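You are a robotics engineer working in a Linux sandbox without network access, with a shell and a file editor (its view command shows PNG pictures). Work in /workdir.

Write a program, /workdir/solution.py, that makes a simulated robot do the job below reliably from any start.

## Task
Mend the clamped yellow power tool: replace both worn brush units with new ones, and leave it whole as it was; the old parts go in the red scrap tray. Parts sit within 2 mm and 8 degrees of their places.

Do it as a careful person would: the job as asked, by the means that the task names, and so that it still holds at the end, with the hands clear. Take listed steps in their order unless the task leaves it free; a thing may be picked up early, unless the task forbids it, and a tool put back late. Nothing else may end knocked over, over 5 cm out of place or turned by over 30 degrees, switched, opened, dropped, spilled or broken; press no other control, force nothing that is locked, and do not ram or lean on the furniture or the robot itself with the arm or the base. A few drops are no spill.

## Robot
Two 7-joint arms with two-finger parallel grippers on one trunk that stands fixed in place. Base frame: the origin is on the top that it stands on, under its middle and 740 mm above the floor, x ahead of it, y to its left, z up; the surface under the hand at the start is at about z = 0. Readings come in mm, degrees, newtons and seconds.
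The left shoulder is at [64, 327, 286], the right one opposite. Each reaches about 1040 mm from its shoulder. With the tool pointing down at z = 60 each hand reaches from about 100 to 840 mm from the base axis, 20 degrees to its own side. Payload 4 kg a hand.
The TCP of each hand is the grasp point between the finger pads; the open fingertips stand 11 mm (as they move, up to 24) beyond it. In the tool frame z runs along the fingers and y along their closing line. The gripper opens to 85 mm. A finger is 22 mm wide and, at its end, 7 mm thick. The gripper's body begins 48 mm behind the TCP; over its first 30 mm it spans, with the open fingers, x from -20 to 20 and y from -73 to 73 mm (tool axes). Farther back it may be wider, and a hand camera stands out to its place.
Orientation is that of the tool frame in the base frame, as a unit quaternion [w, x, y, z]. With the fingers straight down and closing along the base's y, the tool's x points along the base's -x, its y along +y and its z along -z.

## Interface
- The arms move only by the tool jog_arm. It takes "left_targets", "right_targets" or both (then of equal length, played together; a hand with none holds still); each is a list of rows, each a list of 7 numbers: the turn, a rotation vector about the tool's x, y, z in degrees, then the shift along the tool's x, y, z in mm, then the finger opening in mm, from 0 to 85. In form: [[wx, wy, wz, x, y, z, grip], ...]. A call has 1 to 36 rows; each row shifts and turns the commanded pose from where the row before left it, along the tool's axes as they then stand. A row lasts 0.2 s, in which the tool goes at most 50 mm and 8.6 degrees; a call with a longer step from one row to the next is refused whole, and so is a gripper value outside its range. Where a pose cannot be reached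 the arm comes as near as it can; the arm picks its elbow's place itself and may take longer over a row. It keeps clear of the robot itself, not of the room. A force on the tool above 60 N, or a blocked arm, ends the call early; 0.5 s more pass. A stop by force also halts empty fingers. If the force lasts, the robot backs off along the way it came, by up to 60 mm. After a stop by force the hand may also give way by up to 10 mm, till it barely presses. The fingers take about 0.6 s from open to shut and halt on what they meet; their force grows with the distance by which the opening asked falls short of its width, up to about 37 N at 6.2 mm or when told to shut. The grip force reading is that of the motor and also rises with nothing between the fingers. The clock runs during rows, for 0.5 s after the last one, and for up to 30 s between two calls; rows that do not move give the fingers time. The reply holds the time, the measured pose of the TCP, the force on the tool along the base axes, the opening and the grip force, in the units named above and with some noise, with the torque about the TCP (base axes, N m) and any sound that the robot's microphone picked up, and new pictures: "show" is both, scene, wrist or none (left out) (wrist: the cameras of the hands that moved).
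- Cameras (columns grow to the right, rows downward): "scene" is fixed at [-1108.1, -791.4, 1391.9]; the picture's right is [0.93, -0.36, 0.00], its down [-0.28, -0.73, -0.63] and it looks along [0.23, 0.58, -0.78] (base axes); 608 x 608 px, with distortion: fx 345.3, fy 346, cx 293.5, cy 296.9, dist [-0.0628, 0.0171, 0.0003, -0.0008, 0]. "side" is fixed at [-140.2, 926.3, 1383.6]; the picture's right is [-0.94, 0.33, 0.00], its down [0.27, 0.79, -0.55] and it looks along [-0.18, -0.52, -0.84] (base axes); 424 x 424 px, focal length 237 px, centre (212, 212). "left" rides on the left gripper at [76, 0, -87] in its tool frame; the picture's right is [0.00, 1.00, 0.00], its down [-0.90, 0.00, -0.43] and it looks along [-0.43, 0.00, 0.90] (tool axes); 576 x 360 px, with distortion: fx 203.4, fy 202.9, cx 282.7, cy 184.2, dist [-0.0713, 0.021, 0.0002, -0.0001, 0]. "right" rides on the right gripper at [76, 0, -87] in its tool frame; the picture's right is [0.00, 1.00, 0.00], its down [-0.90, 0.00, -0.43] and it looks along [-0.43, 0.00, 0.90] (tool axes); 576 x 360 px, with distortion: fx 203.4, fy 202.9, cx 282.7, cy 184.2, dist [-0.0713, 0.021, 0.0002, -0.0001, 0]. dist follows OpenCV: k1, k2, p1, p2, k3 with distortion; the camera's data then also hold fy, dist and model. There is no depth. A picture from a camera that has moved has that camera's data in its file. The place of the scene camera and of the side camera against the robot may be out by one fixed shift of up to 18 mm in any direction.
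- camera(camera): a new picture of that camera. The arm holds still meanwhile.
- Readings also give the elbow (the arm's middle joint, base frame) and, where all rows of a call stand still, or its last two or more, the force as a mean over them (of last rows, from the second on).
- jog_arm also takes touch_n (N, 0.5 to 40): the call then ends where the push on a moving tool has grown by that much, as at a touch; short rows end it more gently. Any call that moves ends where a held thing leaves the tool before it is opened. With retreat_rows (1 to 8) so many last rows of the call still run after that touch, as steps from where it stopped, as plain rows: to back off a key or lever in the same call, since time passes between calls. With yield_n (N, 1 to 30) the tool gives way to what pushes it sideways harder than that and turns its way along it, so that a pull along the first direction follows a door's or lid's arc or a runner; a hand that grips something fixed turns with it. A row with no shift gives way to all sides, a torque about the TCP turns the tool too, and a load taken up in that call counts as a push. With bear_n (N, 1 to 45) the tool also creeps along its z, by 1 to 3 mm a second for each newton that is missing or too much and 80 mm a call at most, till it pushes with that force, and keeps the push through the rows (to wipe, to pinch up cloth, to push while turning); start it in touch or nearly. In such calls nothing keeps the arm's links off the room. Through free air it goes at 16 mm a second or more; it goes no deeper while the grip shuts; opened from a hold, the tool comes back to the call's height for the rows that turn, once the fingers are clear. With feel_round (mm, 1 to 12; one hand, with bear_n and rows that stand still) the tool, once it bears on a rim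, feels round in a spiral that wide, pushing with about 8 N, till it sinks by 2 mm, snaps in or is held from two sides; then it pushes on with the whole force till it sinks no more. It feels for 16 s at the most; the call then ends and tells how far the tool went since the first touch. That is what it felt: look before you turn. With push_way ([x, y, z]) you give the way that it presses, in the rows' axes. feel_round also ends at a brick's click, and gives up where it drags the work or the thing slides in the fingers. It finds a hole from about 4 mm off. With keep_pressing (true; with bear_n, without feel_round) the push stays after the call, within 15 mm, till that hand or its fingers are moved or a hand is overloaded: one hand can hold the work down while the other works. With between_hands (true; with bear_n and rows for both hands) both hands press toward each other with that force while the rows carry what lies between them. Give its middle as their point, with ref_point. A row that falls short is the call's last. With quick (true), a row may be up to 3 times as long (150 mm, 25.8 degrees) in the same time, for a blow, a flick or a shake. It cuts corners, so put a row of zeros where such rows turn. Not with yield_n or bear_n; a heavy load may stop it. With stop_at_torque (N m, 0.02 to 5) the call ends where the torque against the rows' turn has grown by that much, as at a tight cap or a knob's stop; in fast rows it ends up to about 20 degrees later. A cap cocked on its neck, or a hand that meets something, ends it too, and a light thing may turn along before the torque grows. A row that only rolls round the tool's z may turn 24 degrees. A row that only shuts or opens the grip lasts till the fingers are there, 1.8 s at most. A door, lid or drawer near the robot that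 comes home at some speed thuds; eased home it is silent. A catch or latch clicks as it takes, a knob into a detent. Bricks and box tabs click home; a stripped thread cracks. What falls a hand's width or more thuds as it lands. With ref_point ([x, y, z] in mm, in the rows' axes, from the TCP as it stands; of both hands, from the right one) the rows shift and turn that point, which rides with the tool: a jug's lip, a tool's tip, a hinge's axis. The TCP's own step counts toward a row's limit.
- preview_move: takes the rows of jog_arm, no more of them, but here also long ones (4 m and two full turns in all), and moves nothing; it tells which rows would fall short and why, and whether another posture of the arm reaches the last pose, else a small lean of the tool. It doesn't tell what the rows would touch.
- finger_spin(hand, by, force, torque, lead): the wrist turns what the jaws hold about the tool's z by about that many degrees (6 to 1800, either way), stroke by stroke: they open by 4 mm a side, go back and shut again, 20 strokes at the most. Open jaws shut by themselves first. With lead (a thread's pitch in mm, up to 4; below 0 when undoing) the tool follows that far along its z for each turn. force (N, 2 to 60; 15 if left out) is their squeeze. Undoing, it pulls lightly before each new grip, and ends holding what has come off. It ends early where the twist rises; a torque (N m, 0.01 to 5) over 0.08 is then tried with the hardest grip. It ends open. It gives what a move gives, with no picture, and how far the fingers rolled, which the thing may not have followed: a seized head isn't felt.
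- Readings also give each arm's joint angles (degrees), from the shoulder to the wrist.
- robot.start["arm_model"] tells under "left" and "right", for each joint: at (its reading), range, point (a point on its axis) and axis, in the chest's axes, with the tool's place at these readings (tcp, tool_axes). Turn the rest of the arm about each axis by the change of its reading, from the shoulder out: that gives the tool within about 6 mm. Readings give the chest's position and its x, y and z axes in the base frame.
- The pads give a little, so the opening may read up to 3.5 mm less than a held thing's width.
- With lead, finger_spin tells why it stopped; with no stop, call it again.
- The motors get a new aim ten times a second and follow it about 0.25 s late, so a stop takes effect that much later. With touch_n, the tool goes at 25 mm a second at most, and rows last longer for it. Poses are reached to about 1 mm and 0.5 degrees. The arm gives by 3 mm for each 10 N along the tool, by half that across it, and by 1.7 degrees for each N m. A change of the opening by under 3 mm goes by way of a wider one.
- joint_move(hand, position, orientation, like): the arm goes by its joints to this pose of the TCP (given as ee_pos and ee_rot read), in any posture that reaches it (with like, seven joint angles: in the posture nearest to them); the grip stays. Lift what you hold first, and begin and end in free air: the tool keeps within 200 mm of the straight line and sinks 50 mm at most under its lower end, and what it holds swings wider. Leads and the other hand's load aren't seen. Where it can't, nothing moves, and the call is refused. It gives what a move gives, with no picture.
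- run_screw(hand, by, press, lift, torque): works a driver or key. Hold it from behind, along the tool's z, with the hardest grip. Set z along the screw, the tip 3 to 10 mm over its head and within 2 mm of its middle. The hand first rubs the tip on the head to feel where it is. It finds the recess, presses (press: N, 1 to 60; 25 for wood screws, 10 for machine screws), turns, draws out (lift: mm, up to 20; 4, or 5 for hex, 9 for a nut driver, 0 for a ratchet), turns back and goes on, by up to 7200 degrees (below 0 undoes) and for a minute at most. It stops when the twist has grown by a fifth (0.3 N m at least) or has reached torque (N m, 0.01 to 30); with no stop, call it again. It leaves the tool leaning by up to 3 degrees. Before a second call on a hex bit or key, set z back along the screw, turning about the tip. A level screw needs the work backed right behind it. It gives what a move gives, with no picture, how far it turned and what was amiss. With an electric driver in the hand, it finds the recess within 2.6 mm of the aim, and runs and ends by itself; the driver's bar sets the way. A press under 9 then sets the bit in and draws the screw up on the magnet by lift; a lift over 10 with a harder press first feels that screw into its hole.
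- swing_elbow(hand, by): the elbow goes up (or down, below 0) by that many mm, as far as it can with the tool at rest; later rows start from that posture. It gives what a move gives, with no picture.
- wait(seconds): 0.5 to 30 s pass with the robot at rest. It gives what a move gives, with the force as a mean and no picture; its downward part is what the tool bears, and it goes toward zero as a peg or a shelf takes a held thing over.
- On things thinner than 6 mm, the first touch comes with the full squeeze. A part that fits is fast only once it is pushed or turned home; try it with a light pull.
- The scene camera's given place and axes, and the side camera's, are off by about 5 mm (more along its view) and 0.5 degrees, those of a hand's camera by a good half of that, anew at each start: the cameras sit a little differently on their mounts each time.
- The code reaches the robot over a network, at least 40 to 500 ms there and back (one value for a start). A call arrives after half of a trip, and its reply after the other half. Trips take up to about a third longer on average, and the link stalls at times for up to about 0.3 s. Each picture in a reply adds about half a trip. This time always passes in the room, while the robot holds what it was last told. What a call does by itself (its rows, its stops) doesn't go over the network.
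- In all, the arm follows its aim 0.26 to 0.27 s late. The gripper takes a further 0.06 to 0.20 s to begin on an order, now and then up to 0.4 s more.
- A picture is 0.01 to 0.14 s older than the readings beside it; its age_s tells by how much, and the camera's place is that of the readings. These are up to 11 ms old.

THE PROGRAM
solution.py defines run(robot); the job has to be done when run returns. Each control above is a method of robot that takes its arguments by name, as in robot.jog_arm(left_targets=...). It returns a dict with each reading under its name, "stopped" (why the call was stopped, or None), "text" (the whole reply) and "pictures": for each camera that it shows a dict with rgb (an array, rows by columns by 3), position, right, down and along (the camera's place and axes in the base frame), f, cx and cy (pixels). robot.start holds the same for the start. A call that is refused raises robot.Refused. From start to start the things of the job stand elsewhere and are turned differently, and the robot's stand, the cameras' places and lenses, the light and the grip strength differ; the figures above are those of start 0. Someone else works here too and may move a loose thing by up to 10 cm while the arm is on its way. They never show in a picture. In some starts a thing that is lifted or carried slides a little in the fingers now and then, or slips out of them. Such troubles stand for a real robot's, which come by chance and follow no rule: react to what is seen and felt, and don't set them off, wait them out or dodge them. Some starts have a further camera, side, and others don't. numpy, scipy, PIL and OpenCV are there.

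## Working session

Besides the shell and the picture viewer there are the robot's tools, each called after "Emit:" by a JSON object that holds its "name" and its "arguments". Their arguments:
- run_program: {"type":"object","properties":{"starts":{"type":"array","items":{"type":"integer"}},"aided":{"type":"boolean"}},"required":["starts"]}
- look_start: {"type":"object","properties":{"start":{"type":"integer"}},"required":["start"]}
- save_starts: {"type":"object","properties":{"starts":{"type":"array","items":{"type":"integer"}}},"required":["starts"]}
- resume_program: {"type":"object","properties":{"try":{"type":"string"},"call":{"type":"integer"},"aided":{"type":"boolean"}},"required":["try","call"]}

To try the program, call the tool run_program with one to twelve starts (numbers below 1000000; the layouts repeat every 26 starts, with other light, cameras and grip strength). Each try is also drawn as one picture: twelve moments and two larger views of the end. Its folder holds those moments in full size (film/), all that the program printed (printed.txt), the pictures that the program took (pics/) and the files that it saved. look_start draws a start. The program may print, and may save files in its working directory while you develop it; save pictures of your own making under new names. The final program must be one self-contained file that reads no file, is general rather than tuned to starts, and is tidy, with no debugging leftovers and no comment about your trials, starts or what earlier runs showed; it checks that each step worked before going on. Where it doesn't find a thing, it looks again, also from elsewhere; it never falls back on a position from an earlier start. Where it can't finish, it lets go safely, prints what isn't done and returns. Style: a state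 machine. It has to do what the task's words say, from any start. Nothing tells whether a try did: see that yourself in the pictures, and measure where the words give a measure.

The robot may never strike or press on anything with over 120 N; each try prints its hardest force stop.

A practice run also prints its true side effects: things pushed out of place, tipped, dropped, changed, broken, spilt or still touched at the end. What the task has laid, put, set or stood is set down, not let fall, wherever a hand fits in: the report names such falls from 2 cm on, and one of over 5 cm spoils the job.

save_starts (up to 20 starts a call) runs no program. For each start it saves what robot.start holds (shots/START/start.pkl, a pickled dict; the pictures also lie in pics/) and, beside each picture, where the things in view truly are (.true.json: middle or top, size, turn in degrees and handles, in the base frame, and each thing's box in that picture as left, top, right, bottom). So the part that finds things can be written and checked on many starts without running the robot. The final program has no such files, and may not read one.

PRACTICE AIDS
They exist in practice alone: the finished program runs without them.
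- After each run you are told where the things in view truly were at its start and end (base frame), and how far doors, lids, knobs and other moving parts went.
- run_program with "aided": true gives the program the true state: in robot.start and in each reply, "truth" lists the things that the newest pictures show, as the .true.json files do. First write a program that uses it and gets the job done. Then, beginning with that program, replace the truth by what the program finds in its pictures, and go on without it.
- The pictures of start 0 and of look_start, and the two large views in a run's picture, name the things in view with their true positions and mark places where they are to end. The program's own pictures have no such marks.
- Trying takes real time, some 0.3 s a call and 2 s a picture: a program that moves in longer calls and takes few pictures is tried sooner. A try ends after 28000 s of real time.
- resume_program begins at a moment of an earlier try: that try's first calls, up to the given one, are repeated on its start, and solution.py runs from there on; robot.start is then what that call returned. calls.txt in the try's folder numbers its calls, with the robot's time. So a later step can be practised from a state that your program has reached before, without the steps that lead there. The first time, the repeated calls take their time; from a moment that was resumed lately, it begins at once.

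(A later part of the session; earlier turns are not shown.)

```bash
cd /workdir; for s in 12 1 13; do echo ==== $s; grep -n -A200 'DROP' runs/024_start$s/log.txt | cut -c1-210 | grep -v '^[0-9]*-      scan' | sed 's/| tail[^|]*//; s/| worn[^|]*//g; s/| red[^|]*//' | head -48; done
```

```text
==== 12
154:   DROP at [164.  45. 170.]
155-   #134 t202 n15  [161.9  44.5 168.6] yaw 178.7 z[ 0.    0.01 -1.  ] f [0.0, -0.1, 0.5] open 4.0 0.0  
156-== check_pockets cover=parked ['empty', 'empty'] scrapped=2 real 254 tail[[318,-324]] new [[158,45],[8,152]] worn[[17,-208]] scra[[34,-213]]
157-   #136 t206 n16  [152.  -28.9 169.3] yaw 89.8 z[-0.01 -0.   -1.  ] f [-0.1, -0.5, 0.2] open 4.0 0.1  
158-   #137 t208 n5  [152.6 -28.1 151.3] yaw 89.8 z[-0.01 -0.   -1.  ] f [1.1, -0.1, 0.5] open 4.6 0.1  
159-   look 20 | new  [206.0, -103.0, 8.0] y-112.0 t90 
160-      content empty
161-      content empty
162-== fetch_unit cover=parked ['empty', 'empty'] scrapped=2 real 260 tail[[318,-324]] new [[158,45],[8,152]] worn[[17,-208]] scra[[34,-213]]
163-   #140 t212 n16  [226.6  45.5 150.8] yaw 180.0 z[-0.37 -0.   -0.93] f [-0.7, 0.2, 0.1] open 4.6 0.1  
164-   #141 t213 n5  [226.2  44.7 130.9] yaw 180.0 z[-0.37 -0.   -0.93] f [0.1, -0.2, 0.3] open 4.6 0.0  
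165-   #142 t216 n13 {'touch_n': 8} [226.6  45.1  75.9] yaw 180.0 z[-0.37 -0.   -0.93] f [-0.2, -0.2, 0.0] open 4.6 0.2  
166-   look 21 | new  [206.0, -103.0, 8.0] y-112.0 t90 
167-      match new brush unit 
169-   #145 t245 n9  [226.7  45.7 220.9] yaw 179.8 z[-0.37 -0.   -0.93] f [0.2, 0.0, -0.5] open 3.9 0.0  
170-   #146 t247 n7  [193.2  45.  221.1] yaw 179.8 z[-0.01  0.   -1.  ] f [0.7, 0.6, -0.5] open 3.9 0.1  
171-   look 22 | new  [206.0, -103.0, 8.0] y-112.0 t90 
173-   #149 t269 n9  [240.2 -95.8 221. ] yaw 179.8 z[-0.01  0.   -1.  ] f [0.6, -0.3, 0.6] open 4.6 0.0  
174-   #150 t271 n7  [240.4 -95.6 130.3] yaw -179.8 z[-0. -0. -1.] f [-0.1, -0.5, 1.0] open 4.6 0.0  
175-   #151 t273 n9 {'touch_n': 8} [239.6 -96.5  94.8] yaw -179.8 z[-0. -0. -1.] f [0.2, -0.6, 0.4] open 4.0 0.0  
176-   look 23 | new  [206.0, -103.0, 8.0] y-112.0 t90 
177-      match new brush unit 0.62 [ 207.3 -115.3    7.8] yaw 180.0 z[-0. -1.  0.]
178-   #154 t277 n4  [240.  -95.5 109.9] yaw -179.8 z[ 0.  0. -1.] f [1.5, 0.2, 0.0] open 4.4 0.0  
179-   #155 t279 n3  [240.1 -95.4 109.9] yaw -179.8 z[ 0.  0. -1.] f [-1.3, -0.6, 0.0] open 32.6 0.1  
180-   #156 t282 n16  [ 208.  -100.6  109.7] yaw 90.2 z[-0.  0. -1.] f [0.0, -0.2, -0.1] open 32.6 0.1  
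181-   #157 t286 n13 {'touch_n': 8} [ 207.1 -101.3   52.8] yaw 89.7 z[-0.  0. -1.] f [0.2, 0.3, -1.3] open 31.9 0.1  
182-   look 24 | new  [206.0, -103.0, 8.0] y-112.0 t90 
183-      match new brush unit 
184-== fetch_unit cover=parked ['empty', 'empty'] scrapped=2 real 405 tail[[318,-324]] new [[206,-103],[8,152]] worn[[17,-208]] scra[[34,-213]]
185-   #160 t290 n6  [ 207.5 -101.4  109.6] yaw 89.7 z[-0.  0. -1.] f [0.4, -0.1, 0.9] open 32.4 0.0  
186-   #161 t294 n16  [ 240.6 -102.7  109.7] yaw 180.0 z[ 0.  0. -1.] f [0.0, -0.2, 0.0] open 32.4 0.0  
187-   #162 t296 n5 {'touch_n': 8} [ 240.6 -103.3   95.3] yaw 180.0 z[ 0.  0. -1.] f [-0.1, -1.0, -0.1] open 32.2 0.0  
188-   look 25 | new  [206.0, -103.0, 8.0] y-112.0 t90 
189-      match new brush unit 0.61 [ 207.3 -114.5    7.8] yaw 180.0 z[-0. -1.  0.]
191-   #165 t323 n8  [ 240.6 -102.5  219.5] yaw 180.0 z[ 0.  0. -1.] f [0.5, 0.5, 0.4] open 32.4 0.2  
192-   look 26 | new  [206.0, -103.0, 8.0] y-112.0 t90 
194-   #168 t346 n3  [243.  -98.8 219.3] yaw 180.0 z[ 0.  0. -1.] f [0.1, -1.0, 0.3] open 32.4 0.1  
195-   #169 t348 n7  [242.3 -98.7 130.2] yaw 180.0 z[ 0.  0. -1.] f [-0.3, -0.5, 0.8] open 32.0 0.0  
196-   #170 t350 n9 {'touch_n': 8} [242.8 -99.4  94.7] yaw 180.0 z[ 0.  0. -1.] f [0.2, 0.5, -0.5] open 32.0 0.1  
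197-   look 27 | new  [206.0, -103.0, 8.0] y-112.0 t90 
198-      match new brush unit 0.62 [ 207.8 -114.9    7.8] yaw 180.0 z[-0. -1.  0.]
200-   #173 t376 n4  [ 243.6 -100.   111. ] yaw 180.0 z[ 0.  0. -1.] f [0.3, 0.3, 0.0] open 32.4 0.0  
201-   #174 t379 n12  [ 347.9 -331.6  110.1] yaw 180.0 z[ 0.  0. -1.] f [-1.1, 0.4, -0.5] open 31.9 0.1  
202-   #175 t381 n5 {'touch_n': 8} [ 348.7 -332.3   94.5] yaw 180.0 z[ 0.  0. -1.] f [0.6, -1.0, -0.6] open 31.9 0.1  
203-   look 28 
204-      match new brush unit 
206-   #178 t413 n6  [ 349.4 -331.9  151.2] yaw 180.0 z[ 0.  0. -1.] f [0.2, 0.0, 0.4] open 31.9 0.1  
207-   #179 t418 n22  [ 43.4 151.9 153. ] yaw 180.0 z[ 0.  0. -1.] f [0.6, 0.7, -0.8] open 32.4 0.1  
==== 1
154:   DROP at [137. 100. 170.]
155-   #134 t205 n13  [137.9  99.9 169.6] yaw -171.1 z[-0.  0. -1.] f [0.3, -0.9, 0.6] open 4.0 0.1  heard: thud
156-== check_pockets cover=parked ['empty', 'empty'] scrapped=2 real 265 tail[[318,-324]] new [[135,99],[28,163]] worn[[12,-210]] scra[[29,-210]]
157-   #136 t209 n17  [150.7 -29.3 170.4] yaw 90.2 z[ 0. -0. -1.] f [-0.1, 0.5, -0.2] open 4.0 0.0  
158-   #137 t211 n5  [150.5 -30.  150.5] yaw 90.2 z[ 0. -0. -1.] f [0.0, -0.1, -0.6] open 4.0 0.0  
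159-   look 20 | new  [71.0, 113.0, 7.0] y67.0 t90 
160-      content empty
161-      content empty
162-== fetch_unit cover=parked ['empty', 'empty'] scrapped=2 real 271 tail[[318,-324]] new [[135,99],[28,163]] worn[[12,-210]] scra[[29,-210]]
163-   #140 t215 n16  [169.9 100.3 151.6] yaw 179.7 z[-0. -0. -1.] f [0.3, 0.6, 0.3] open 4.0 0.1  
164-   #141 t216 n4  [170.7  99.5 136.2] yaw 179.7 z[-0.   -0.01 -1.  ] f [-0.7, 0.7, -0.5] open 4.0 0.0  
165-   look 21 | new  [25.0, 166.0, 17.0] y-78.0 t0 | new  [71.0, 113.0, 7.0] y67.0 t90 
166-      match new brush unit 
168-   #144 t241 n7  [169.7 100.4 219.8] yaw 179.7 z[-0. -0. -1.] f [0.3, 0.2, 0.2] open 4.0 0.0  
169-   look 22 | new  [25.0, 166.0, 17.0] y-78.0 t0 | new  [71.0, 113.0, 7.0] y67.0 t90 
171-      previews refused 29 right hand would fall short: row 12, 13, 14, 15, 16, 17, 18, 19 (row 12: joint 4 at its end (1 is at the shoulder); short by 14.0 mm and 3.0 degrees; no clear p
172-   #176 t266 n8  [ 62.9 163.  220. ] yaw -179.9 z[ 0. -0. -1.] f [1.0, -0.5, 0.2] open 4.0 0.1  
173-   #177 t268 n7  [ 62.1 163.7 129.7] yaw -179.9 z[ 0.  0. -1.] f [0.4, -0.4, -0.2] open 4.0 0.1  
174-   #178 t270 n9 {'touch_n': 8} [ 63.6 164.   95. ] yaw -179.9 z[ 0. -0. -1.] f [-0.4, 0.6, 0.4] open 4.0 0.1  
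175-   look 23 | new  [25.0, 166.0, 17.0] y-78.0 t0 | new  [71.0, 113.0, 7.0] y67.0 t90 
176-      match new brush unit 0.82 [ 27.7 166.1  24.5] yaw -165.0 z[0. 0. 1.]
177-   #181 t274 n3  [ 63.8 164.2  95.3] yaw -179.9 z[ 0.  0. -1.] f [-0.1, -0.3, -0.4] open 32.2 0.1  
178-   #182 t276 n7  [ 29.2 166.6  94.4] yaw -164.9 z[ 0.  0. -1.] f [-0.8, 0.2, 0.3] open 32.2 0.1  
179-   #183 t279 n9 {'touch_n': 8} [ 28.1 166.9  60.7] yaw -164.9 z[ 0.  0. -1.] f [0.5, 0.3, -1.1] open 32.2 0.1  
180-   look 24 | new  [25.0, 166.0, 17.0] y-78.0 t0 | new  [71.0, 113.0, 7.0] y67.0 t90 
181-      match new brush unit 0.81 [ 28.3 167.2  24.5] yaw -160.0 z[0. 0. 1.]
182-      fit 2v [ 26.3 166.   29.6] yaw -167.4 z[0. 0. 1.] q 0.81 moved [2.3 0.5 5.1]
183-   #185 t282 n3  [ 28.  166.4  66.3] yaw -167.3 z[-0.  0. -1.] f [-1.1, 0.6, 0.4] open 32.2 0.0  
184-   #186 t284 n6 {'touch_n': 4} [ 28.1 165.8  44.7] yaw -167.3 z[-0.  0. -1.] f [0.4, -0.4, 0.9] open 32.2 0.0  
185-   look 25 | new  [25.0, 166.0, 17.0] y-78.0 t0 | new  [71.0, 113.0, 7.0] y67.0 t90 
186-      fit 1v [ 25.9 165.8  29.6] yaw -168.1 z[0. 0. 1.] q 0.75 moved [0.4 0.1 0. ]
187-   #188 t286 n3  [ 28.2 165.9  45. ] yaw -167.3 z[-0.  0. -1.] f [0.5, -1.2, -0.8] open 15.9 27.7  
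188-   #189 t287 n2  [ 28.2 165.9  45. ] yaw -167.3 z[-0.  0. -1.] f [1.0, 0.4, -0.1] open 15.9 27.9  
189-   #190 t288 n5  [ 26.6 166.1  58.9] yaw -167.3 z[-0.  0. -1.] f [0.1, 0.1, -0.2] open 15.9 27.4  
190-== seat_unit cover=parked ['empty', 'empty'] scrapped=2 real 433 tail[[318,-324]] worn[[12,-210]] scra[[29,-210]]
191-   #192 t291 n8  [ 28.4 166.8 170. ] yaw -167.3 z[-0.  0. -1.] f [0.0, -0.1, -0.3] open 15.9 27.5  
192-   #193 t293 n11  [170.4  16.9 170.7] yaw -179.7 z[-0. -0. -1.] f [0.6, -0.2, 0.8] open 15.9 27.6  
193-   #194 t295 n6  [171.3  16.5 130.8] yaw 179.8 z[-0.  0. -1.] f [0.0, -0.3, -0.1] open 15.9 27.8  
194-   #195 t297 n4 {'touch_n': 8} [171.5  16.1 117.6] yaw 179.9 z[-0.  0. -1.] f [0.5, 0.1, 0.3] open 15.9 27.9  
195-   look 26 | new  [169.0, 16.0, 89.0] y-90.0 t0 | new  [71.0, 113.0, 7.0] y67.0 t90 
196-      fit 1v [169.8  16.1 101.7] yaw 179.9 z[ 0.   -0.03  1.  ] q 0.87 moved [ 0.   0.  -0.8]
197-   #197 t298 n5  [172.1  16.5 101.5] yaw 179.8 z[-0.  0. -1.] f [-0.3, 0.3, 0.2] open 15.9 28.1  
198-   #198 t301 n10 {'touch_n': 6} [171.3  17.   87. ] yaw -179.7 z[-0.  0. -1.] f [-0.2, 0.5, 1.0] open 15.9 27.8 stopped in row 10 (right hand): the forc 
199-   #199 t303 n6 {'touch_n': 10} [171.2  17.4  87. ] yaw -179.7 z[-0.  0. -1.] f [0.1, 0.1, 0.2] open 15.9 27.6 stopped in row 6 (right hand): the force 
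200-   #200 t305 n3  [171.3  17.4  87. ] yaw -179.7 z[-0.  0. -1.] f [0.0, -0.8, -0.1] open 28.0 0.0  
201-   #201 t306 n4  [171.4  16.1 101. ] yaw -179.7 z[-0.  0. -1.] f [0.2, -0.2, -0.8] open 28.0 0.1  
202-== press_unit cover=parked ['loose', 'empty'] scrapped=2 real 454 tail[[318,-324]] worn[[12,-210]] scra[[29,-210]]
203-   #203 t308 n5  [171.6  16.7 124.6] yaw -179.7 z[-0.  0. -1.] f [0.3, 0.4, 0.2] open 28.0 0.0  
==== 13
156:   DROP at [172.  17. 122.]
157-   #136 t209 n10  [171.6  17.2 122.2] yaw -179.9 z[ 0.  0. -1.] f [0.5, -0.9, -0.1] open 4.2 0.0  
158-== check_pockets cover=parked ['empty', 'empty'] scrapped=2 real 268 tail[[318,-324]] new [[168,17],[14,113]] worn[[13,-208]] scra[[30,-208]]
159-   #138 t211 n5  [171.2  17.6 150.7] yaw -179.9 z[ 0.  0. -1.] f [-0.4, -0.1, 0.3] open 4.2 0.2  
160-   #139 t215 n16  [150.8 -29.2 151.1] yaw 90.2 z[-0. -0. -1.] f [0.7, 0.4, -0.2] open 4.2 0.2  
161-   look 20 | new  [13.0, 115.0, 17.0] y-98.0 t0 | new  [166.0, 15.0, 65.0] y-51.0 t67 
162-      content new
163-      content empty
164-== press_unit cover=parked ['loose', 'empty'] scrapped=2 real 274 tail[[318,-324]] new [[168,17],[14,113]] worn[[13,-208]] scra[[30,-208]]
165-   #142 t216 n3  [150.9 -29.2 151.1] yaw 90.2 z[-0. -0. -1.] f [-0.2, 0.4, -0.6] open 0.0 25.9  
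166-   #143 t220 n16  [172.8  17.1 150.8] yaw 179.8 z[ 0. -0. -1.] f [-1.1, -0.4, -0.7] open 0.0 26.0  
167-   #144 t222 n5  [172.   17.5 129.9] yaw -179.7 z[ 0. -0. -1.] f [0.5, 0.1, 0.3] open 0.0 25.7  
168-   #145 t224 n7 {'touch_n': 8} [172.7  17.3 104.9] yaw -179.7 z[ 0. -0. -1.] f [-0.5, -0.2, -0.4] open 0.0 25.8  
169-   #146 t226 n10 {'touch_n': 12} [172.1  17.3  99.7] yaw -179.7 z[ 0. -0. -1.] f [0.3, -0.8, 1.6] open 0.0 25.5 stopped in row 8 (right hand): the force 
170-   #147 t227 n4  [172.   17.6 111. ] yaw -179.7 z[ 0.  0. -1.] f [0.5, -0.8, 0.3] open 0.0 25.5  
171-      proud 4.73
172-== check_pockets cover=parked ['jammed', 'empty'] scrapped=2 real 285 tail[[318,-324]] new [[168,17],[14,113]] worn[[13,-208]] scra[[30,-208]]
173-   #149 t229 n6  [171.8  16.9 149.5] yaw -179.7 z[ 0.  0. -1.] f [-0.1, 0.5, 0.4] open 0.0 26.0  
174-   #150 t233 n16  [150.9 -28.8 150.7] yaw 89.9 z[-0.  0. -1.] f [1.2, 0.6, 0.3] open 0.0 25.2  
175-   look 21 | new  [13.0, 115.0, 17.0] y-98.0 t0 | new  [166.0, 15.0, 65.0] y-51.0 t66 
176-      content new
177-      content empty
178-== pull_unit cover=parked ['jammed', 'empty'] scrapped=2 real 291 tail[[318,-324]] new [[168,17],[14,113]] worn[[13,-208]] scra[[30,-208]]
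179-   #153 t235 n3  [150.9 -28.9 150.6] yaw 89.9 z[-0.  0. -1.] f [-0.4, 0.1, -0.2] open 30.2 0.0  
180-   #154 t238 n16  [172.6  16.8 150.3] yaw 179.5 z[-0. -0. -1.] f [-0.4, -0.1, -0.1] open 30.2 0.0  
181-   #155 t240 n5  [172.   17.  130.2] yaw 180.0 z[-0.  0. -1.] f [-1.3, -1.0, -0.4] open 30.2 0.1  
182-   #156 t242 n6 {'touch_n': 8} [171.8  16.5 107. ] yaw 180.0 z[-0.  0. -1.] f [0.7, 0.3, 0.0] open 30.2 0.0  
183-   #157 t244 n6 {'touch_n': 4} [171.9  17.   86.5] yaw 180.0 z[-0.  0. -1.] f [-0.6, -0.4, 0.7] open 30.2 0.2  
184-   #158 t245 n3  [171.9  17.   86.5] yaw -179.9 z[-0. -0. -1.] f [-0.5, 0.1, -0.6] open 15.1 30.9  
185-   #159 t246 n2  [171.9  17.   86.5] yaw -179.9 z[-0. -0. -1.] f [0.5, -0.8, 0.3] open 15.1 30.7  
186-   #160 t248 n6  [172.5  16.9 102.2] yaw 180.0 z[-0.  0. -1.] f [0.7, -0.1, -0.4] open 15.1 30.9  
187-== set_aside cover=parked ['empty', 'empty'] scrapped=2 real 304 tail[[318,-324]] new [[168,17],[14,113]] worn[[13,-208]] scra[[30,-208]]
188-   #162 t250 n6  [171.9  16.8 146.3] yaw -179.9 z[-0. -0. -1.] f [-0.3, 0.1, -0.5] open 15.1 31.0  
189-   #163 t254 n19  [ 393.2 -419.8  146. ] yaw -180.0 z[-0.  0. -1.] f [-0.4, 0.7, -0.8] open 15.1 30.7  
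190-   #164 t256 n4  [ 393.2 -420.3  129.2] yaw -179.9 z[-0.  0. -1.] f [0.2, -0.3, -0.3] open 14.8 30.9  
191-   #165 t259 n15 {'touch_n': 8} [ 393.5 -420.8   62.3] yaw -180.0 z[-0.  0. -1.] f [0.0, -0.3, -0.5] open 14.8 30.6  
192-   #166 t262 n12 {'touch_n': 3} [ 393.3 -419.8   30. ] yaw -179.9 z[-0. -0. -1.] f [-0.9, -0.2, -0.3] open 14.8 30.5  
193-== set_aside cover=parked ['empty', 'empty'] scrapped=2 real 318 tail[[318,-324]] new [[168,17],[14,113]] worn[[13,-208]] scra[[30,-208]]
194-   #168 t264 n7  [ 393.5 -420.1  110.1] yaw 180.0 z[-0.  0. -1.] f [-0.5, -0.1, -0.1] open 14.8 31.0  
195-   #169 t267 n8  [ 513.7 -372.4  110.8] yaw 180.0 z[ 0.  0. -1.] f [-0.5, 0.0, -0.2] open 14.8 30.6  
196-   #170 t269 n11 {'touch_n': 8} [ 513.7 -372.9   61.8] yaw 180.0 z[ 0.  0. -1.] f [0.1, 0.5, 0.8] open 14.8 30.0  
197-   #171 t272 n12 {'touch_n': 3} [ 514.  -372.6   30.3] yaw 180.0 z[ 0.  0. -1.] f [-0.5, 0.2, 0.1] open 14.8 30.8  
198-== set_aside cover=parked ['empty', 'empty'] scrapped=2 real 326 tail[[318,-324]] new [[168,17],[14,113]] worn[[13,-208]] scra[[30,-208]]
199-   #173 t274 n7  [ 513.7 -372.1  110.2] yaw 180.0 z[ 0.  0. -1.] f [-0.3, 0.4, 0.0] open 14.8 30.2  
200-   #174 t278 n15  [297.9 -83.4 109.1] yaw 180.0 z[ 0.  0. -1.] f [0.0, 0.2, -0.7] open 14.8 30.4  
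201-   #175 t281 n11 {'touch_n': 8} [298.4 -84.2  61.2] yaw 180.0 z[ 0.  0. -1.] f [-0.6, -0.5, -0.3] open 14.8 31.0  
202-   #176 t284 n12 {'touch_n': 3} [297.1 -83.6  30.2] yaw 180.0 z[ 0.  0. -1.] f [0.0, -0.8, 1.1] open 14.8 30.2  
203-== set_aside cover=parked ['empty', 'empty'] scrapped=2 real 341 tail[[318,-324]] new [[168,17],[14,113]] worn[[13,-208]] scra[[30,-208]]
```

```bash
cd /workdir; for s in 12 1; do echo === $s; cat runs/024_start$s/printed.txt; grep -n -B12 -A12 'open [0-9]\.[0-9] [0-9.]* *$' runs/024_start$s/log.txt >/dev/null; awk '/DROP/{f=1} f' runs/024_start$s/log.txt | sed 's/| tail[^|]*//; s/| worn[^|]*//g; s/| red[^|]*//' | grep -v '^      scan' | grep -n -B9 -A16 -m2 'fit 2v' | cut -c1-170 | tail -64; done
```

```text
=== 12
seat_unit: the new brush unit has left the fingers
fetch_unit: the new brush unit is not where it was seen
fetch_unit: the new brush unit is not where it was seen
fetch_unit: the fingers did not get hold of the new brush unit
fetch_unit: the new brush unit is not where it was seen
fetch_unit: the fingers did not get hold of the new brush unit
fetch_unit: the fingers did not get hold of the new brush unit
fetch_unit: the new brush unit is not where it was seen
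fetch_unit: no new brush unit is to be seen
fetch_unit: the hand met something on its way down
fetch_unit: the new brush unit is not where it was seen
fetch_unit: the new brush unit is not where it was seen
fetch_unit: the hand met something on its way down
Not done: 1 new unit(s) not seated; the cover is not shut
48-   #179 t418 n22  [ 43.4 151.9 153. ] yaw 180.0 z[ 0.  0. -1.] f [0.6, 0.7, -0.8] open 32.4 0.1  
49-   #180 t419 n5  [ 43.4 152.2 130.2] yaw 180.0 z[ 0.  0. -1.] f [-0.4, -0.6, 0.1] open 32.0 0.0  
50-   #181 t422 n9 {'touch_n': 8} [ 43.8 151.1  95.3] yaw 180.0 z[ 0.  0. -1.] f [-0.6, 0.0, 0.5] open 32.0 0.0  
51-   look 29 | new  [8.0, 155.0, 17.0] y-107.0 t0 | new  [206.0, -103.0, 8.0] y-112.0 t90 
52-      match new brush unit 0.80 [ 10.6 154.6  24.5] yaw 165.0 z[0. 0. 1.]
53-   #184 t426 n7  [ 13.5 153.3  95.3] yaw 165.2 z[-0. -0. -1.] f [0.2, 0.3, -0.4] open 32.0 0.0  
54-   #185 t428 n9 {'touch_n': 8} [ 13.4 153.2  59.9] yaw 165.2 z[-0. -0. -1.] f [0.4, -0.4, -0.9] open 32.0 0.0  
55-   look 30 | new  [8.0, 155.0, 17.0] y-107.0 t0 
56-      match new brush unit 0.74 [ 11.2 153.5  24.5] yaw 160.0 z[0. 0. 1.]
57:      fit 2v [  9.7 154.4  28.7] yaw 163.4 z[0. 0. 1.] q 0.78 moved [ 1.8 -0.3  4.2]
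58-   #187 t431 n3  [ 11.8 154.3  65.1] yaw 163.3 z[-0.  0. -1.] f [0.5, 0.3, -0.4] open 32.4 0.0  
59-   #188 t433 n6 {'touch_n': 4} [ 12.8 154.5  44.5] yaw 163.3 z[-0.  0. -1.] f [0.0, 0.4, 0.6] open 32.4 0.1  
60-   look 31 | new  [8.0, 155.0, 17.0] y-107.0 t0 
61-      fit 1v [  9.9 154.2  28.7] yaw 162.9 z[0. 0. 1.] q 0.67 moved [-0.2  0.1  0. ]
62-   #190 t434 n3  [ 12.7 154.5  44.2] yaw 163.3 z[-0.  0. -1.] f [0.5, -0.3, -0.5] open 15.9 22.8  
63-   #191 t435 n2  [ 12.7 154.5  44.2] yaw 163.3 z[-0.  0. -1.] f [0.6, -0.2, -0.5] open 15.9 23.1  
64-   #192 t437 n5  [ 12.2 154.4  59. ] yaw 163.3 z[-0.  0. -1.] f [0.1, -0.8, -0.7] open 15.9 23.0  
65-== seat_unit cover=parked ['empty', 'empty'] scrapped=2 real 676 tail[[318,-324]] worn[[17,-208]] scra[[34,-213]]
66-   #194 t439 n7  [ 12.5 154.4 152.5] yaw 163.3 z[-0.  0. -1.] f [0.1, -0.2, -0.9] open 15.9 22.7  
67-   #195 t442 n11  [171.7  16.7 152.4] yaw 179.9 z[ 0.  0. -1.] f [1.1, 0.5, 0.2] open 15.9 23.5  
68-   #196 t443 n5  [171.7  16.4 129.7] yaw 179.9 z[ 0.  0. -1.] f [0.1, -0.1, -1.2] open 15.9 22.7  
69-   #197 t444 n4 {'touch_n': 8} [172.4  16.5 119.5] yaw 179.9 z[ 0.  0. -1.] f [0.0, -0.5, -0.1] open 15.9 23.2  
70-   look 32 | new  [168.0, 17.0, 92.0] y-90.0 t1 | new  [206.0, -103.0, 8.0] y-112.0 t90 
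71-      fit 1v [169.5  16.5 105. ] yaw 179.9 z[-0. -0.  1.] q 0.79 moved [-0.  -0.   1.4]
72-   #199 t446 n5  [172.2  16.8 100.3] yaw 179.9 z[ 0.  0. -1.] f [0.1, -0.3, -0.2] open 15.9 22.8  
73-   #200 t449 n10 {'touch_n': 6} [172.3  17.4  86.5] yaw 179.9 z[ 0.  0. -1.] f [-0.4, -0.7, 0.4] open 15.9 23.4 stopped in row 10 (right hand): the forc 
--
153-      match new brush unit 
154-   #285 t848 n7  [ 378.1 -323.2   95.3] yaw 179.9 z[ 0.  0. -1.] f [0.6, -0.6, -0.3] open 32.1 0.0  
155-   look 50 
156-      match new brush unit 
157-   #288 t873 n4  [ 378.  -323.7  110.3] yaw 179.8 z[ 0.  0. -1.] f [1.1, -0.1, 0.3] open 32.1 0.0  
158-   #289 t877 n17  [ 282.9 -340.3  110.3] yaw -89.8 z[-0.   -0.71 -0.7 ] f [-0.1, 0.1, -0.3] open 32.1 0.0  
159-   #290 t880 n14 {'touch_n': 8} [ 282.3 -340.4   46. ] yaw -89.8 z[ 0.   -0.71 -0.7 ] f [0.3, -1.1, -0.3] open 32.1 0.1  
160-   look 51 
161-      match new brush unit 0.57 [ 282.1 -344.5    8.7] yaw 90.0 z[0. 1. 0.]
162:      fit 2v [ 286.1 -340.9   33.7] yaw 90.0 z[-0.02  1.    0.  ] q 0.74 moved [-25.   -4.    3.7]
163-   #292 t885 n6  [ 285.8 -337.9   71.1] yaw -88.7 z[ 0.01 -0.71 -0.71] f [-0.6, -0.3, 1.1] open 32.1 0.1  
164-   #293 t886 n6 {'touch_n': 4} [ 286.6 -337.8   52. ] yaw -88.7 z[ 0.01 -0.71 -0.71] f [0.0, 0.7, 0.4] open 32.1 0.0  
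165-   look 52 
166-      fit 1v [ 286.4 -341.6   33.7] yaw 90.0 z[0.01 1.   0.  ] q 0.71 moved [ 0.  -0.3 -0.7]
167-   #295 t888 n3  [ 286.5 -337.8   52. ] yaw -88.7 z[ 0.01 -0.71 -0.71] f [0.7, -0.7, 0.9] open 2.1 0.0  
168-   #296 t889 n2  [ 286.5 -337.8   52. ] yaw -88.7 z[ 0.01 -0.71 -0.71] f [0.2, -0.1, 0.0] open 2.1 0.0  
169-   #297 t891 n3  [ 286.5 -337.8   52. ] yaw -88.7 z[ 0.01 -0.71 -0.71] f [0.1, 0.4, -0.4] open 31.7 0.0  
170-== fetch_unit cover=parked ['new', 'empty'] scrapped=2 real 1458 tail[[318,-324]] new [[282,-357],[281,-358]] worn[[17,-208]] scra[[34,-213]]
171-   #299 t893 n6  [ 286.5 -337.6  109.8] yaw -88.6 z[ 0.01 -0.7  -0.71] f [0.0, -0.8, -0.7] open 31.7 0.1  
172-   #300 t897 n17  [ 316.6 -355.6  110.3] yaw -179.5 z[-0.   -0.01 -1.  ] f [1.2, 0.0, 0.1] open 31.7 0.0  
173-   #301 t898 n5 {'touch_n': 8} [ 317.2 -357.    94.6] yaw 179.9 z[-0. -0. -1.] f [-0.8, -0.1, 1.0] open 31.7 0.0  
174-   look 53 
175-      match new brush unit 
176-   #304 t926 n8  [ 316.2 -357.2  220.5] yaw 180.0 z[ 0.  0. -1.] f [-0.6, -0.1, 0.5] open 31.7 0.2  
177-   look 54 | new  [206.0, -103.0, 8.0] y-112.0 t90 
178-   #307 t951 n1  [ 315.5 -358.3  220.4] yaw 180.0 z[-0.  0. -1.] f [0.1, -0.5, -0.3] open 31.7 0.0  
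=== 1
seat_unit: the new brush unit has left the fingers
fetch_unit: the fingers met something on their way to the new brush unit
fetch_unit: the new brush unit is not where it was seen
fetch_unit: no new brush unit is to be seen
fetch_unit: no new brush unit is to be seen
fetch_unit: no new brush unit is to be seen
fetch_unit: no new brush unit is to be seen
fetch_unit: no new brush unit is to be seen
fetch_unit: no new brush unit is to be seen
fetch_unit: no new brush unit is to be seen
fetch_unit: no new brush unit is to be seen
fetch_unit: no new brush unit is to be seen
fetch_unit: no new brush unit is to be seen
Not done: 1 new unit(s) not seated; the cover is not shut
18-   #177 t268 n7  [ 62.1 163.7 129.7] yaw -179.9 z[ 0.  0. -1.] f [0.4, -0.4, -0.2] open 4.0 0.1  
19-   #178 t270 n9 {'touch_n': 8} [ 63.6 164.   95. ] yaw -179.9 z[ 0. -0. -1.] f [-0.4, 0.6, 0.4] open 4.0 0.1  
20-   look 23 | new  [25.0, 166.0, 17.0] y-78.0 t0 | new  [71.0, 113.0, 7.0] y67.0 t90 
21-      match new brush unit 0.82 [ 27.7 166.1  24.5] yaw -165.0 z[0. 0. 1.]
22-   #181 t274 n3  [ 63.8 164.2  95.3] yaw -179.9 z[ 0.  0. -1.] f [-0.1, -0.3, -0.4] open 32.2 0.1  
23-   #182 t276 n7  [ 29.2 166.6  94.4] yaw -164.9 z[ 0.  0. -1.] f [-0.8, 0.2, 0.3] open 32.2 0.1  
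24-   #183 t279 n9 {'touch_n': 8} [ 28.1 166.9  60.7] yaw -164.9 z[ 0.  0. -1.] f [0.5, 0.3, -1.1] open 32.2 0.1  
25-   look 24 | new  [25.0, 166.0, 17.0] y-78.0 t0 | new  [71.0, 113.0, 7.0] y67.0 t90 
26-      match new brush unit 0.81 [ 28.3 167.2  24.5] yaw -160.0 z[0. 0. 1.]
27:      fit 2v [ 26.3 166.   29.6] yaw -167.4 z[0. 0. 1.] q 0.81 moved [2.3 0.5 5.1]
28-   #185 t282 n3  [ 28.  166.4  66.3] yaw -167.3 z[-0.  0. -1.] f [-1.1, 0.6, 0.4] open 32.2 0.0  
29-   #186 t284 n6 {'touch_n': 4} [ 28.1 165.8  44.7] yaw -167.3 z[-0.  0. -1.] f [0.4, -0.4, 0.9] open 32.2 0.0  
30-   look 25 | new  [25.0, 166.0, 17.0] y-78.0 t0 | new  [71.0, 113.0, 7.0] y67.0 t90 
31-      fit 1v [ 25.9 165.8  29.6] yaw -168.1 z[0. 0. 1.] q 0.75 moved [0.4 0.1 0. ]
32-   #188 t286 n3  [ 28.2 165.9  45. ] yaw -167.3 z[-0.  0. -1.] f [0.5, -1.2, -0.8] open 15.9 27.7  
33-   #189 t287 n2  [ 28.2 165.9  45. ] yaw -167.3 z[-0.  0. -1.] f [1.0, 0.4, -0.1] open 15.9 27.9  
34-   #190 t288 n5  [ 26.6 166.1  58.9] yaw -167.3 z[-0.  0. -1.] f [0.1, 0.1, -0.2] open 15.9 27.4  
35-== seat_unit cover=parked ['empty', 'empty'] scrapped=2 real 433 tail[[318,-324]] worn[[12,-210]] scra[[29,-210]]
36-   #192 t291 n8  [ 28.4 166.8 170. ] yaw -167.3 z[-0.  0. -1.] f [0.0, -0.1, -0.3] open 15.9 27.5  
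37-   #193 t293 n11  [170.4  16.9 170.7] yaw -179.7 z[-0. -0. -1.] f [0.6, -0.2, 0.8] open 15.9 27.6  
38-   #194 t295 n6  [171.3  16.5 130.8] yaw 179.8 z[-0.  0. -1.] f [0.0, -0.3, -0.1] open 15.9 27.8  
39-   #195 t297 n4 {'touch_n': 8} [171.5  16.1 117.6] yaw 179.9 z[-0.  0. -1.] f [0.5, 0.1, 0.3] open 15.9 27.9  
40-   look 26 | new  [169.0, 16.0, 89.0] y-90.0 t0 | new  [71.0, 113.0, 7.0] y67.0 t90 
41-      fit 1v [169.8  16.1 101.7] yaw 179.9 z[ 0.   -0.03  1.  ] q 0.87 moved [ 0.   0.  -0.8]
42-   #197 t298 n5  [172.1  16.5 101.5] yaw 179.8 z[-0.  0. -1.] f [-0.3, 0.3, 0.2] open 15.9 28.1  
43-   #198 t301 n10 {'touch_n': 6} [171.3  17.   87. ] yaw -179.7 z[-0.  0. -1.] f [-0.2, 0.5, 1.0] open 15.9 27.8 stopped in row 10 (right hand): the forc 
--
78-   #238 t435 n9 {'touch_n': 8} [ 330.9 -381.6   94.9] yaw 180.0 z[-0.  0. -1.] f [-0.3, -0.4, 0.8] open 0.1 22.8  
79-   look 32 
80-      match new brush unit 
81-   #241 t457 n4  [ 330.7 -382.5  109.6] yaw 180.0 z[-0.  0. -1.] f [0.0, -0.1, -0.2] open 0.1 22.3  
82-   #242 t459 n3  [ 330.7 -382.5  110.6] yaw 180.0 z[-0.  0. -1.] f [0.2, -0.7, -0.6] open 32.2 0.1  
83-   #243 t461 n10  [ 300.8 -290.3  110.6] yaw 179.9 z[-0.7  -0.   -0.71] f [0.4, 0.5, -0.6] open 32.2 0.1  
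84-   #244 t465 n14 {'touch_n': 8} [ 301.4 -289.7   46.5] yaw -179.9 z[-0.71 -0.   -0.71] f [0.5, 0.3, -0.6] open 32.2 0.1  
85-   look 33 
86-      match new brush unit 0.55 [ 298.5 -290.5    8.7] yaw 0.0 z[1. 0. 0.]
87:      fit 2v [ 297.7 -291.6    5.6] yaw 0.0 z[1.   0.03 0.  ] q 0.73 moved [ 3.1 -1.1 -0.9]
88-   #246 t468 n2  [ 302.1 -291.    44.2] yaw -178.6 z[-0.71 -0.02 -0.71] f [-0.1, -0.5, -0.6] open 32.2 0.1  
89-   #247 t469 n7 {'touch_n': 4} [ 301.7 -291.1   42.9] yaw -178.8 z[-0.71 -0.02 -0.71] f [0.1, 0.1, -0.1] open 32.2 0.0 stopped in row 3 (right hand): the force 
90-== fetch_unit cover=parked ['new', 'empty'] scrapped=2 real 746 tail[[318,-324]] new [[285,-291]] worn[[12,-210]] scra[[29,-210]]
91-   #249 t472 n7  [ 301.  -291.9  109.9] yaw -178.6 z[-0.71 -0.02 -0.71] f [-0.4, -0.8, 0.3] open 32.2 0.0  
92-   #250 t474 n10  [ 319.8 -291.4  110. ] yaw -179.7 z[-0. -0. -1.] f [-0.1, 0.2, -0.4] open 32.2 0.1  
93-   #251 t476 n5 {'touch_n': 8} [ 318.4 -291.4   94.3] yaw -179.7 z[-0. -0. -1.] f [-0.5, 0.0, -0.2] open 32.2 0.1  
94-   look 34 
95-      match new brush unit 0.62 [ 288.7 -292.9   24.5] yaw 0.0 z[0. 0. 1.]
96-   #254 t480 n4  [ 319.6 -291.1  110.7] yaw -179.7 z[-0. -0. -1.] f [-0.4, -0.8, 0.3] open 32.2 0.1  
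97-   #255 t486 n27  [ 286.3 -285.7  109.8] yaw -0.1 z[-0.   -0.31 -0.95] f [0.0, 0.4, 0.6] open 32.2 0.1  
98-   #256 t489 n12 {'touch_n': 8} [ 287.  -286.5   58.1] yaw -0.2 z[-0.   -0.31 -0.95] f [0.7, 0.8, 1.0] open 32.2 0.0  
99-   look 35 
100-      match new brush unit 
101-== fetch_unit cover=parked ['new', 'empty'] scrapped=2 real 766 tail[[318,-324]] new [[290,-293]] worn[[12,-210]] scra[[29,-210]]
102-   #259 t492 n6  [ 287.2 -286.1  110.4] yaw -0.2 z[-0.   -0.31 -0.95] f [-0.6, 0.2, 0.0] open 32.2 0.0  
103-   #260 t498 n27  [ 325.2 -293.3  109.1] yaw -179.9 z[ 0.   -0.01 -1.  ] f [0.3, -0.4, 1.2] open 32.2 0.1  
```

```bash
cd /workdir; for s in 22 23 24 15 17 19 25; do echo === $s; cat runs/024_start$s/printed.txt | head -8; done; awk '/DROP/{f=1} f' runs/024_start24/log.txt | sed 's/| new[^|]*//g; s/| worn[^|]*//g; s/| red[^|]*//' | cut -c1-170 | head -50
```

```text
=== 22
set_aside: the tail cover has left the fingers
fetch_cover: the fingers met something on their way to the tail cover
fetch_cover: the fingers met something on their way to the tail cover
fetch_cover: the fingers met something on their way to the tail cover
fetch_cover: the fingers met something on their way to the tail cover
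fetch_cover: the fingers met something on their way to the tail cover
Done: both brush units are new, the worn ones are in the scrap tray and the cover is shut.
=== 23
set_aside: the tail cover has left the fingers
Done: both brush units are new, the worn ones are in the scrap tray and the cover is shut.
=== 24
open_cover: the tail cover has left the fingers
Done: both brush units are new, the worn ones are in the scrap tray and the cover is shut.
=== 15
fetch_unit: the new brush unit has left the fingers
seat_unit: the new brush unit has left the fingers
Done: both brush units are new, the worn ones are in the scrap tray and the cover is shut.
=== 17
scrap_unit: the worn brush unit has left the fingers
gather_unit: the worn brush unit is not where it was seen
gather_unit: the worn brush unit is not where it was seen
gather_unit: the worn brush unit is not where it was seen
gather_unit: the worn brush unit is not where it was seen
gather_unit: the worn brush unit is not where it was seen
gather_unit: the worn brush unit is not where it was seen
gather_unit: the worn brush unit is not where it was seen
=== 19
scrap_unit: the worn brush unit has left the fingers
gather_unit: the worn brush unit is not where it was seen
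gather_unit: the worn brush unit is not where it was seen
gather_unit: the worn brush unit is not where it was seen
gather_unit: the worn brush unit is not where it was seen
gather_unit: the worn brush unit is not where it was seen
gather_unit: the worn brush unit is not where it was seen
gather_unit: the worn brush unit is not where it was seen
=== 25
close_cover: the tail cover has left the fingers
fetch_cover: the tail cover is not where it was seen
fetch_cover: no tail cover is to be seen
fetch_cover: no tail cover is to be seen
fetch_cover: no tail cover is to be seen
fetch_cover: no tail cover is to be seen
fetch_cover: no tail cover is to be seen
fetch_cover: no tail cover is to be seen
   DROP at [151.   6. 105.]
   #45 t68 n10  [151.2   5.6 104.9] yaw 89.8 z[ 0.  0. -1.] f [0.1, -0.1, -0.4] open 44.6 0.0  
== fetch_cover cover=astray ['worn', 'worn'] scrapped=0 real 104 tail[[151,7],[151,7]] new [[20,182],[-6,146],[383,-44]] scra[[32,-208]]
   #47 t70 n6  [151.1   4.8 150.8] yaw 90.0 z[ 0.  0. -1.] f [-0.6, 0.8, 0.0] open 44.6 0.1  
   #48 t73 n16  [186.2   7.2 150.8] yaw -179.9 z[ 0.  0. -1.] f [-0.3, -0.6, 0.7] open 44.6 0.0  
   look 10 | tail [151.0, 5.0, 70.0] y-90.0 t0 
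      match tail cover 0.74 [150.9   6.9  82.3] yaw 90.0 z[0. 0. 1.]
   #51 t75 n3  [186.1   7.2 150.7] yaw -179.9 z[ 0.  0. -1.] f [1.1, -0.4, -0.4] open 84.8 0.0  
   #52 t79 n16  [150.4   6.5 150.3] yaw 90.0 z[-0. -0. -1.] f [0.6, -0.1, 0.2] open 84.8 0.1  
   #53 t80 n5  [150.7   7.1 129.6] yaw 90.0 z[-0. -0. -1.] f [0.3, 0.5, 0.0] open 84.8 0.0  
   #54 t82 n3 {'touch_n': 8} [150.5   6.8 122.6] yaw 90.0 z[-0. -0. -1.] f [0.1, 0.2, 0.7] open 84.8 0.0  
   look 11 | tail [151.0, 5.0, 70.0] y-90.0 t0 
      match tail cover 0.77 [150.8  15.6  82.3] yaw -90.0 z[0. 0. 1.]
      fit 2v [151.2  13.9  83.6] yaw -89.9 z[0. 0. 1.] q 0.97 moved [1.7 0.4 1.3]
   #56 t83 n2  [151.5   6.3 124.3] yaw 90.0 z[-0.01  0.   -1.  ] f [0.6, 0.5, -0.3] open 84.8 0.1  
   #57 t86 n13 {'touch_n': 4} [151.    5.9  80.1] yaw 90.2 z[ 0.  0. -1.] f [0.2, -1.5, -0.2] open 84.8 0.0  
   look 12 | tail [151.0, 5.0, 70.0] y-90.0 t0 
      fit 1v [151.3   6.4  83.6] yaw 89.9 z[0. 0. 1.] q 0.94 moved [ 0.5 -0.1  0. ]
   #59 t88 n3  [151.1   6.2  80.5] yaw 90.2 z[ 0.  0. -1.] f [0.2, -0.5, 1.6] open 57.8 38.6  
   #60 t89 n2  [151.1   6.1  80.5] yaw 90.2 z[ 0.  0. -1.] f [0.7, -0.1, 1.1] open 57.8 38.2  
   #61 t91 n5  [151.2   5.7  94. ] yaw 90.2 z[ 0.  0. -1.] f [-0.4, -0.2, 0.4] open 57.8 38.8  
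== set_aside cover=astray ['worn', 'worn'] scrapped=0 real 130 new [[20,182],[-6,146],[383,-44]] scra[[32,-208]]
   #63 t92 n6  [151.1   6.  128.8] yaw 90.2 z[ 0.  0. -1.] f [0.0, 1.0, -0.9] open 57.8 39.2  
   #64 t96 n15  [ 318.9 -323.8  127.9] yaw 90.2 z[ 0.  0. -1.] f [-0.4, 0.0, 0.3] open 57.8 38.3  
   #65 t100 n18 {'touch_n': 8} [ 319.2 -323.4   45.7] yaw 90.2 z[-0.  0. -1.] f [0.6, -0.8, -0.2] open 57.8 39.0  
   #66 t103 n12 {'touch_n': 3} [ 318.9 -323.2   22.9] yaw 90.2 z[ 0.  0. -1.] f [0.1, -0.6, 0.3] open 57.8 38.7 stopped in row 10 (right hand): the forc 
   #67 t104 n3  [ 318.9 -323.2   22.9] yaw 90.2 z[ 0.  0. -1.] f [-0.4, 0.3, -1.1] open 73.7 0.1  
   #68 t106 n6  [ 318.8 -323.8   52.9] yaw 90.2 z[ 0.  0. -1.] f [0.1, 0.0, 0.1] open 73.7 0.1  
== check_pockets cover=parked ['worn', 'worn'] scrapped=0 real 150 tail[[318,-324]] new [[20,182],[-6,146],[383,-44]] scra[[32,-208]]
   #70 t108 n8  [ 319.  -323.3  150.6] yaw 90.2 z[ 0.  0. -1.] f [-0.2, -0.7, -0.5] open 73.7 0.1  
   #71 t112 n14  [150.6 -29.  149.5] yaw 90.2 z[ 0.  0. -1.] f [-1.2, -0.1, -0.8] open 73.7 0.1  
   look 13 | tail [319.0, -324.0, 12.0] y-90.0 t0 
      content worn
      content worn
== pull_unit cover=parked ['worn', 'worn'] scrapped=0 real 157 tail[[318,-324]] new [[20,182],[-6,146],[383,-44]] scra[[32,-208]]
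   #74 t114 n3  [150.8 -29.4 150.4] yaw 89.7 z[ 0. -0. -1.] f [-0.5, -0.2, 0.1] open 30.5 0.1  
   #75 t117 n16  [172.5  16.2 150.3] yaw 180.0 z[ 0.  0. -1.] f [-0.3, 0.9, 0.1] open 30.5 0.0  
   #76 t119 n5  [172.3  16.5 129.8] yaw 179.9 z[ 0.  0. -1.] f [0.2, -0.7, 0.3] open 30.5 0.0  
   #77 t121 n6 {'touch_n': 8} [172.4  16.8 107.2] yaw 180.0 z[ 0.  0. -1.] f [0.1, 0.2, 0.2] open 30.5 0.0  
   #78 t122 n6 {'touch_n': 4} [172.4  17.1  86.2] yaw 179.9 z[-0. -0. -1.] f [-0.2, -0.2, 0.3] open 30.5 0.0  
   #79 t124 n3  [172.6  17.1  87.2] yaw 179.9 z[-0. -0. -1.] f [0.5, 0.1, 0.0] open 16.1 39.2  
   #80 t125 n2  [172.6  17.1  87.2] yaw 179.9 z[-0. -0. -1.] f [0.1, -0.5, 0.0] open 16.1 38.9  
   #81 t127 n6  [172.5  17.2 101.9] yaw 179.9 z[-0. -0. -1.] f [0.5, -0.2, 0.2] open 16.1 38.9  
== scrap_unit cover=parked ['empty', 'worn'] scrapped=0 real 171 tail[[318,-324]] new [[20,182],[-6,146],[383,-44]] scra[[32,-208]]
   #83 t129 n6  [172.6  16.8 146.1] yaw 179.9 z[-0. -0. -1.] f [0.5, 0.1, 0.1] open 16.1 38.2  
   #84 t132 n12  [  39.9 -181.4  146.5] yaw -177.9 z[ 0.26 -0.26 -0.93] f [0.4, -0.2, -0.1] open 16.1 39.0  
   #85 t133 n4  [  40.7 -181.6  129.8] yaw -177.9 z[ 0.26 -0.26 -0.93] f [-0.5, -0.1, -0.8] open 16.1 38.8  
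   #86 t135 n8 {'touch_n': 8} [  40.8 -181.4   97.6] yaw -177.9 z[ 0.26 -0.26 -0.93] f [-0.5, 0.1, 0.0] open 16.1 38.6  
   look 14 | tail [319.0, -324.0, 12.0] y-90.0 t0 
      match scrap tray 0.82 [  31.8 -207.8   22. ] yaw 90.0 z[0. 0. 1.]
```

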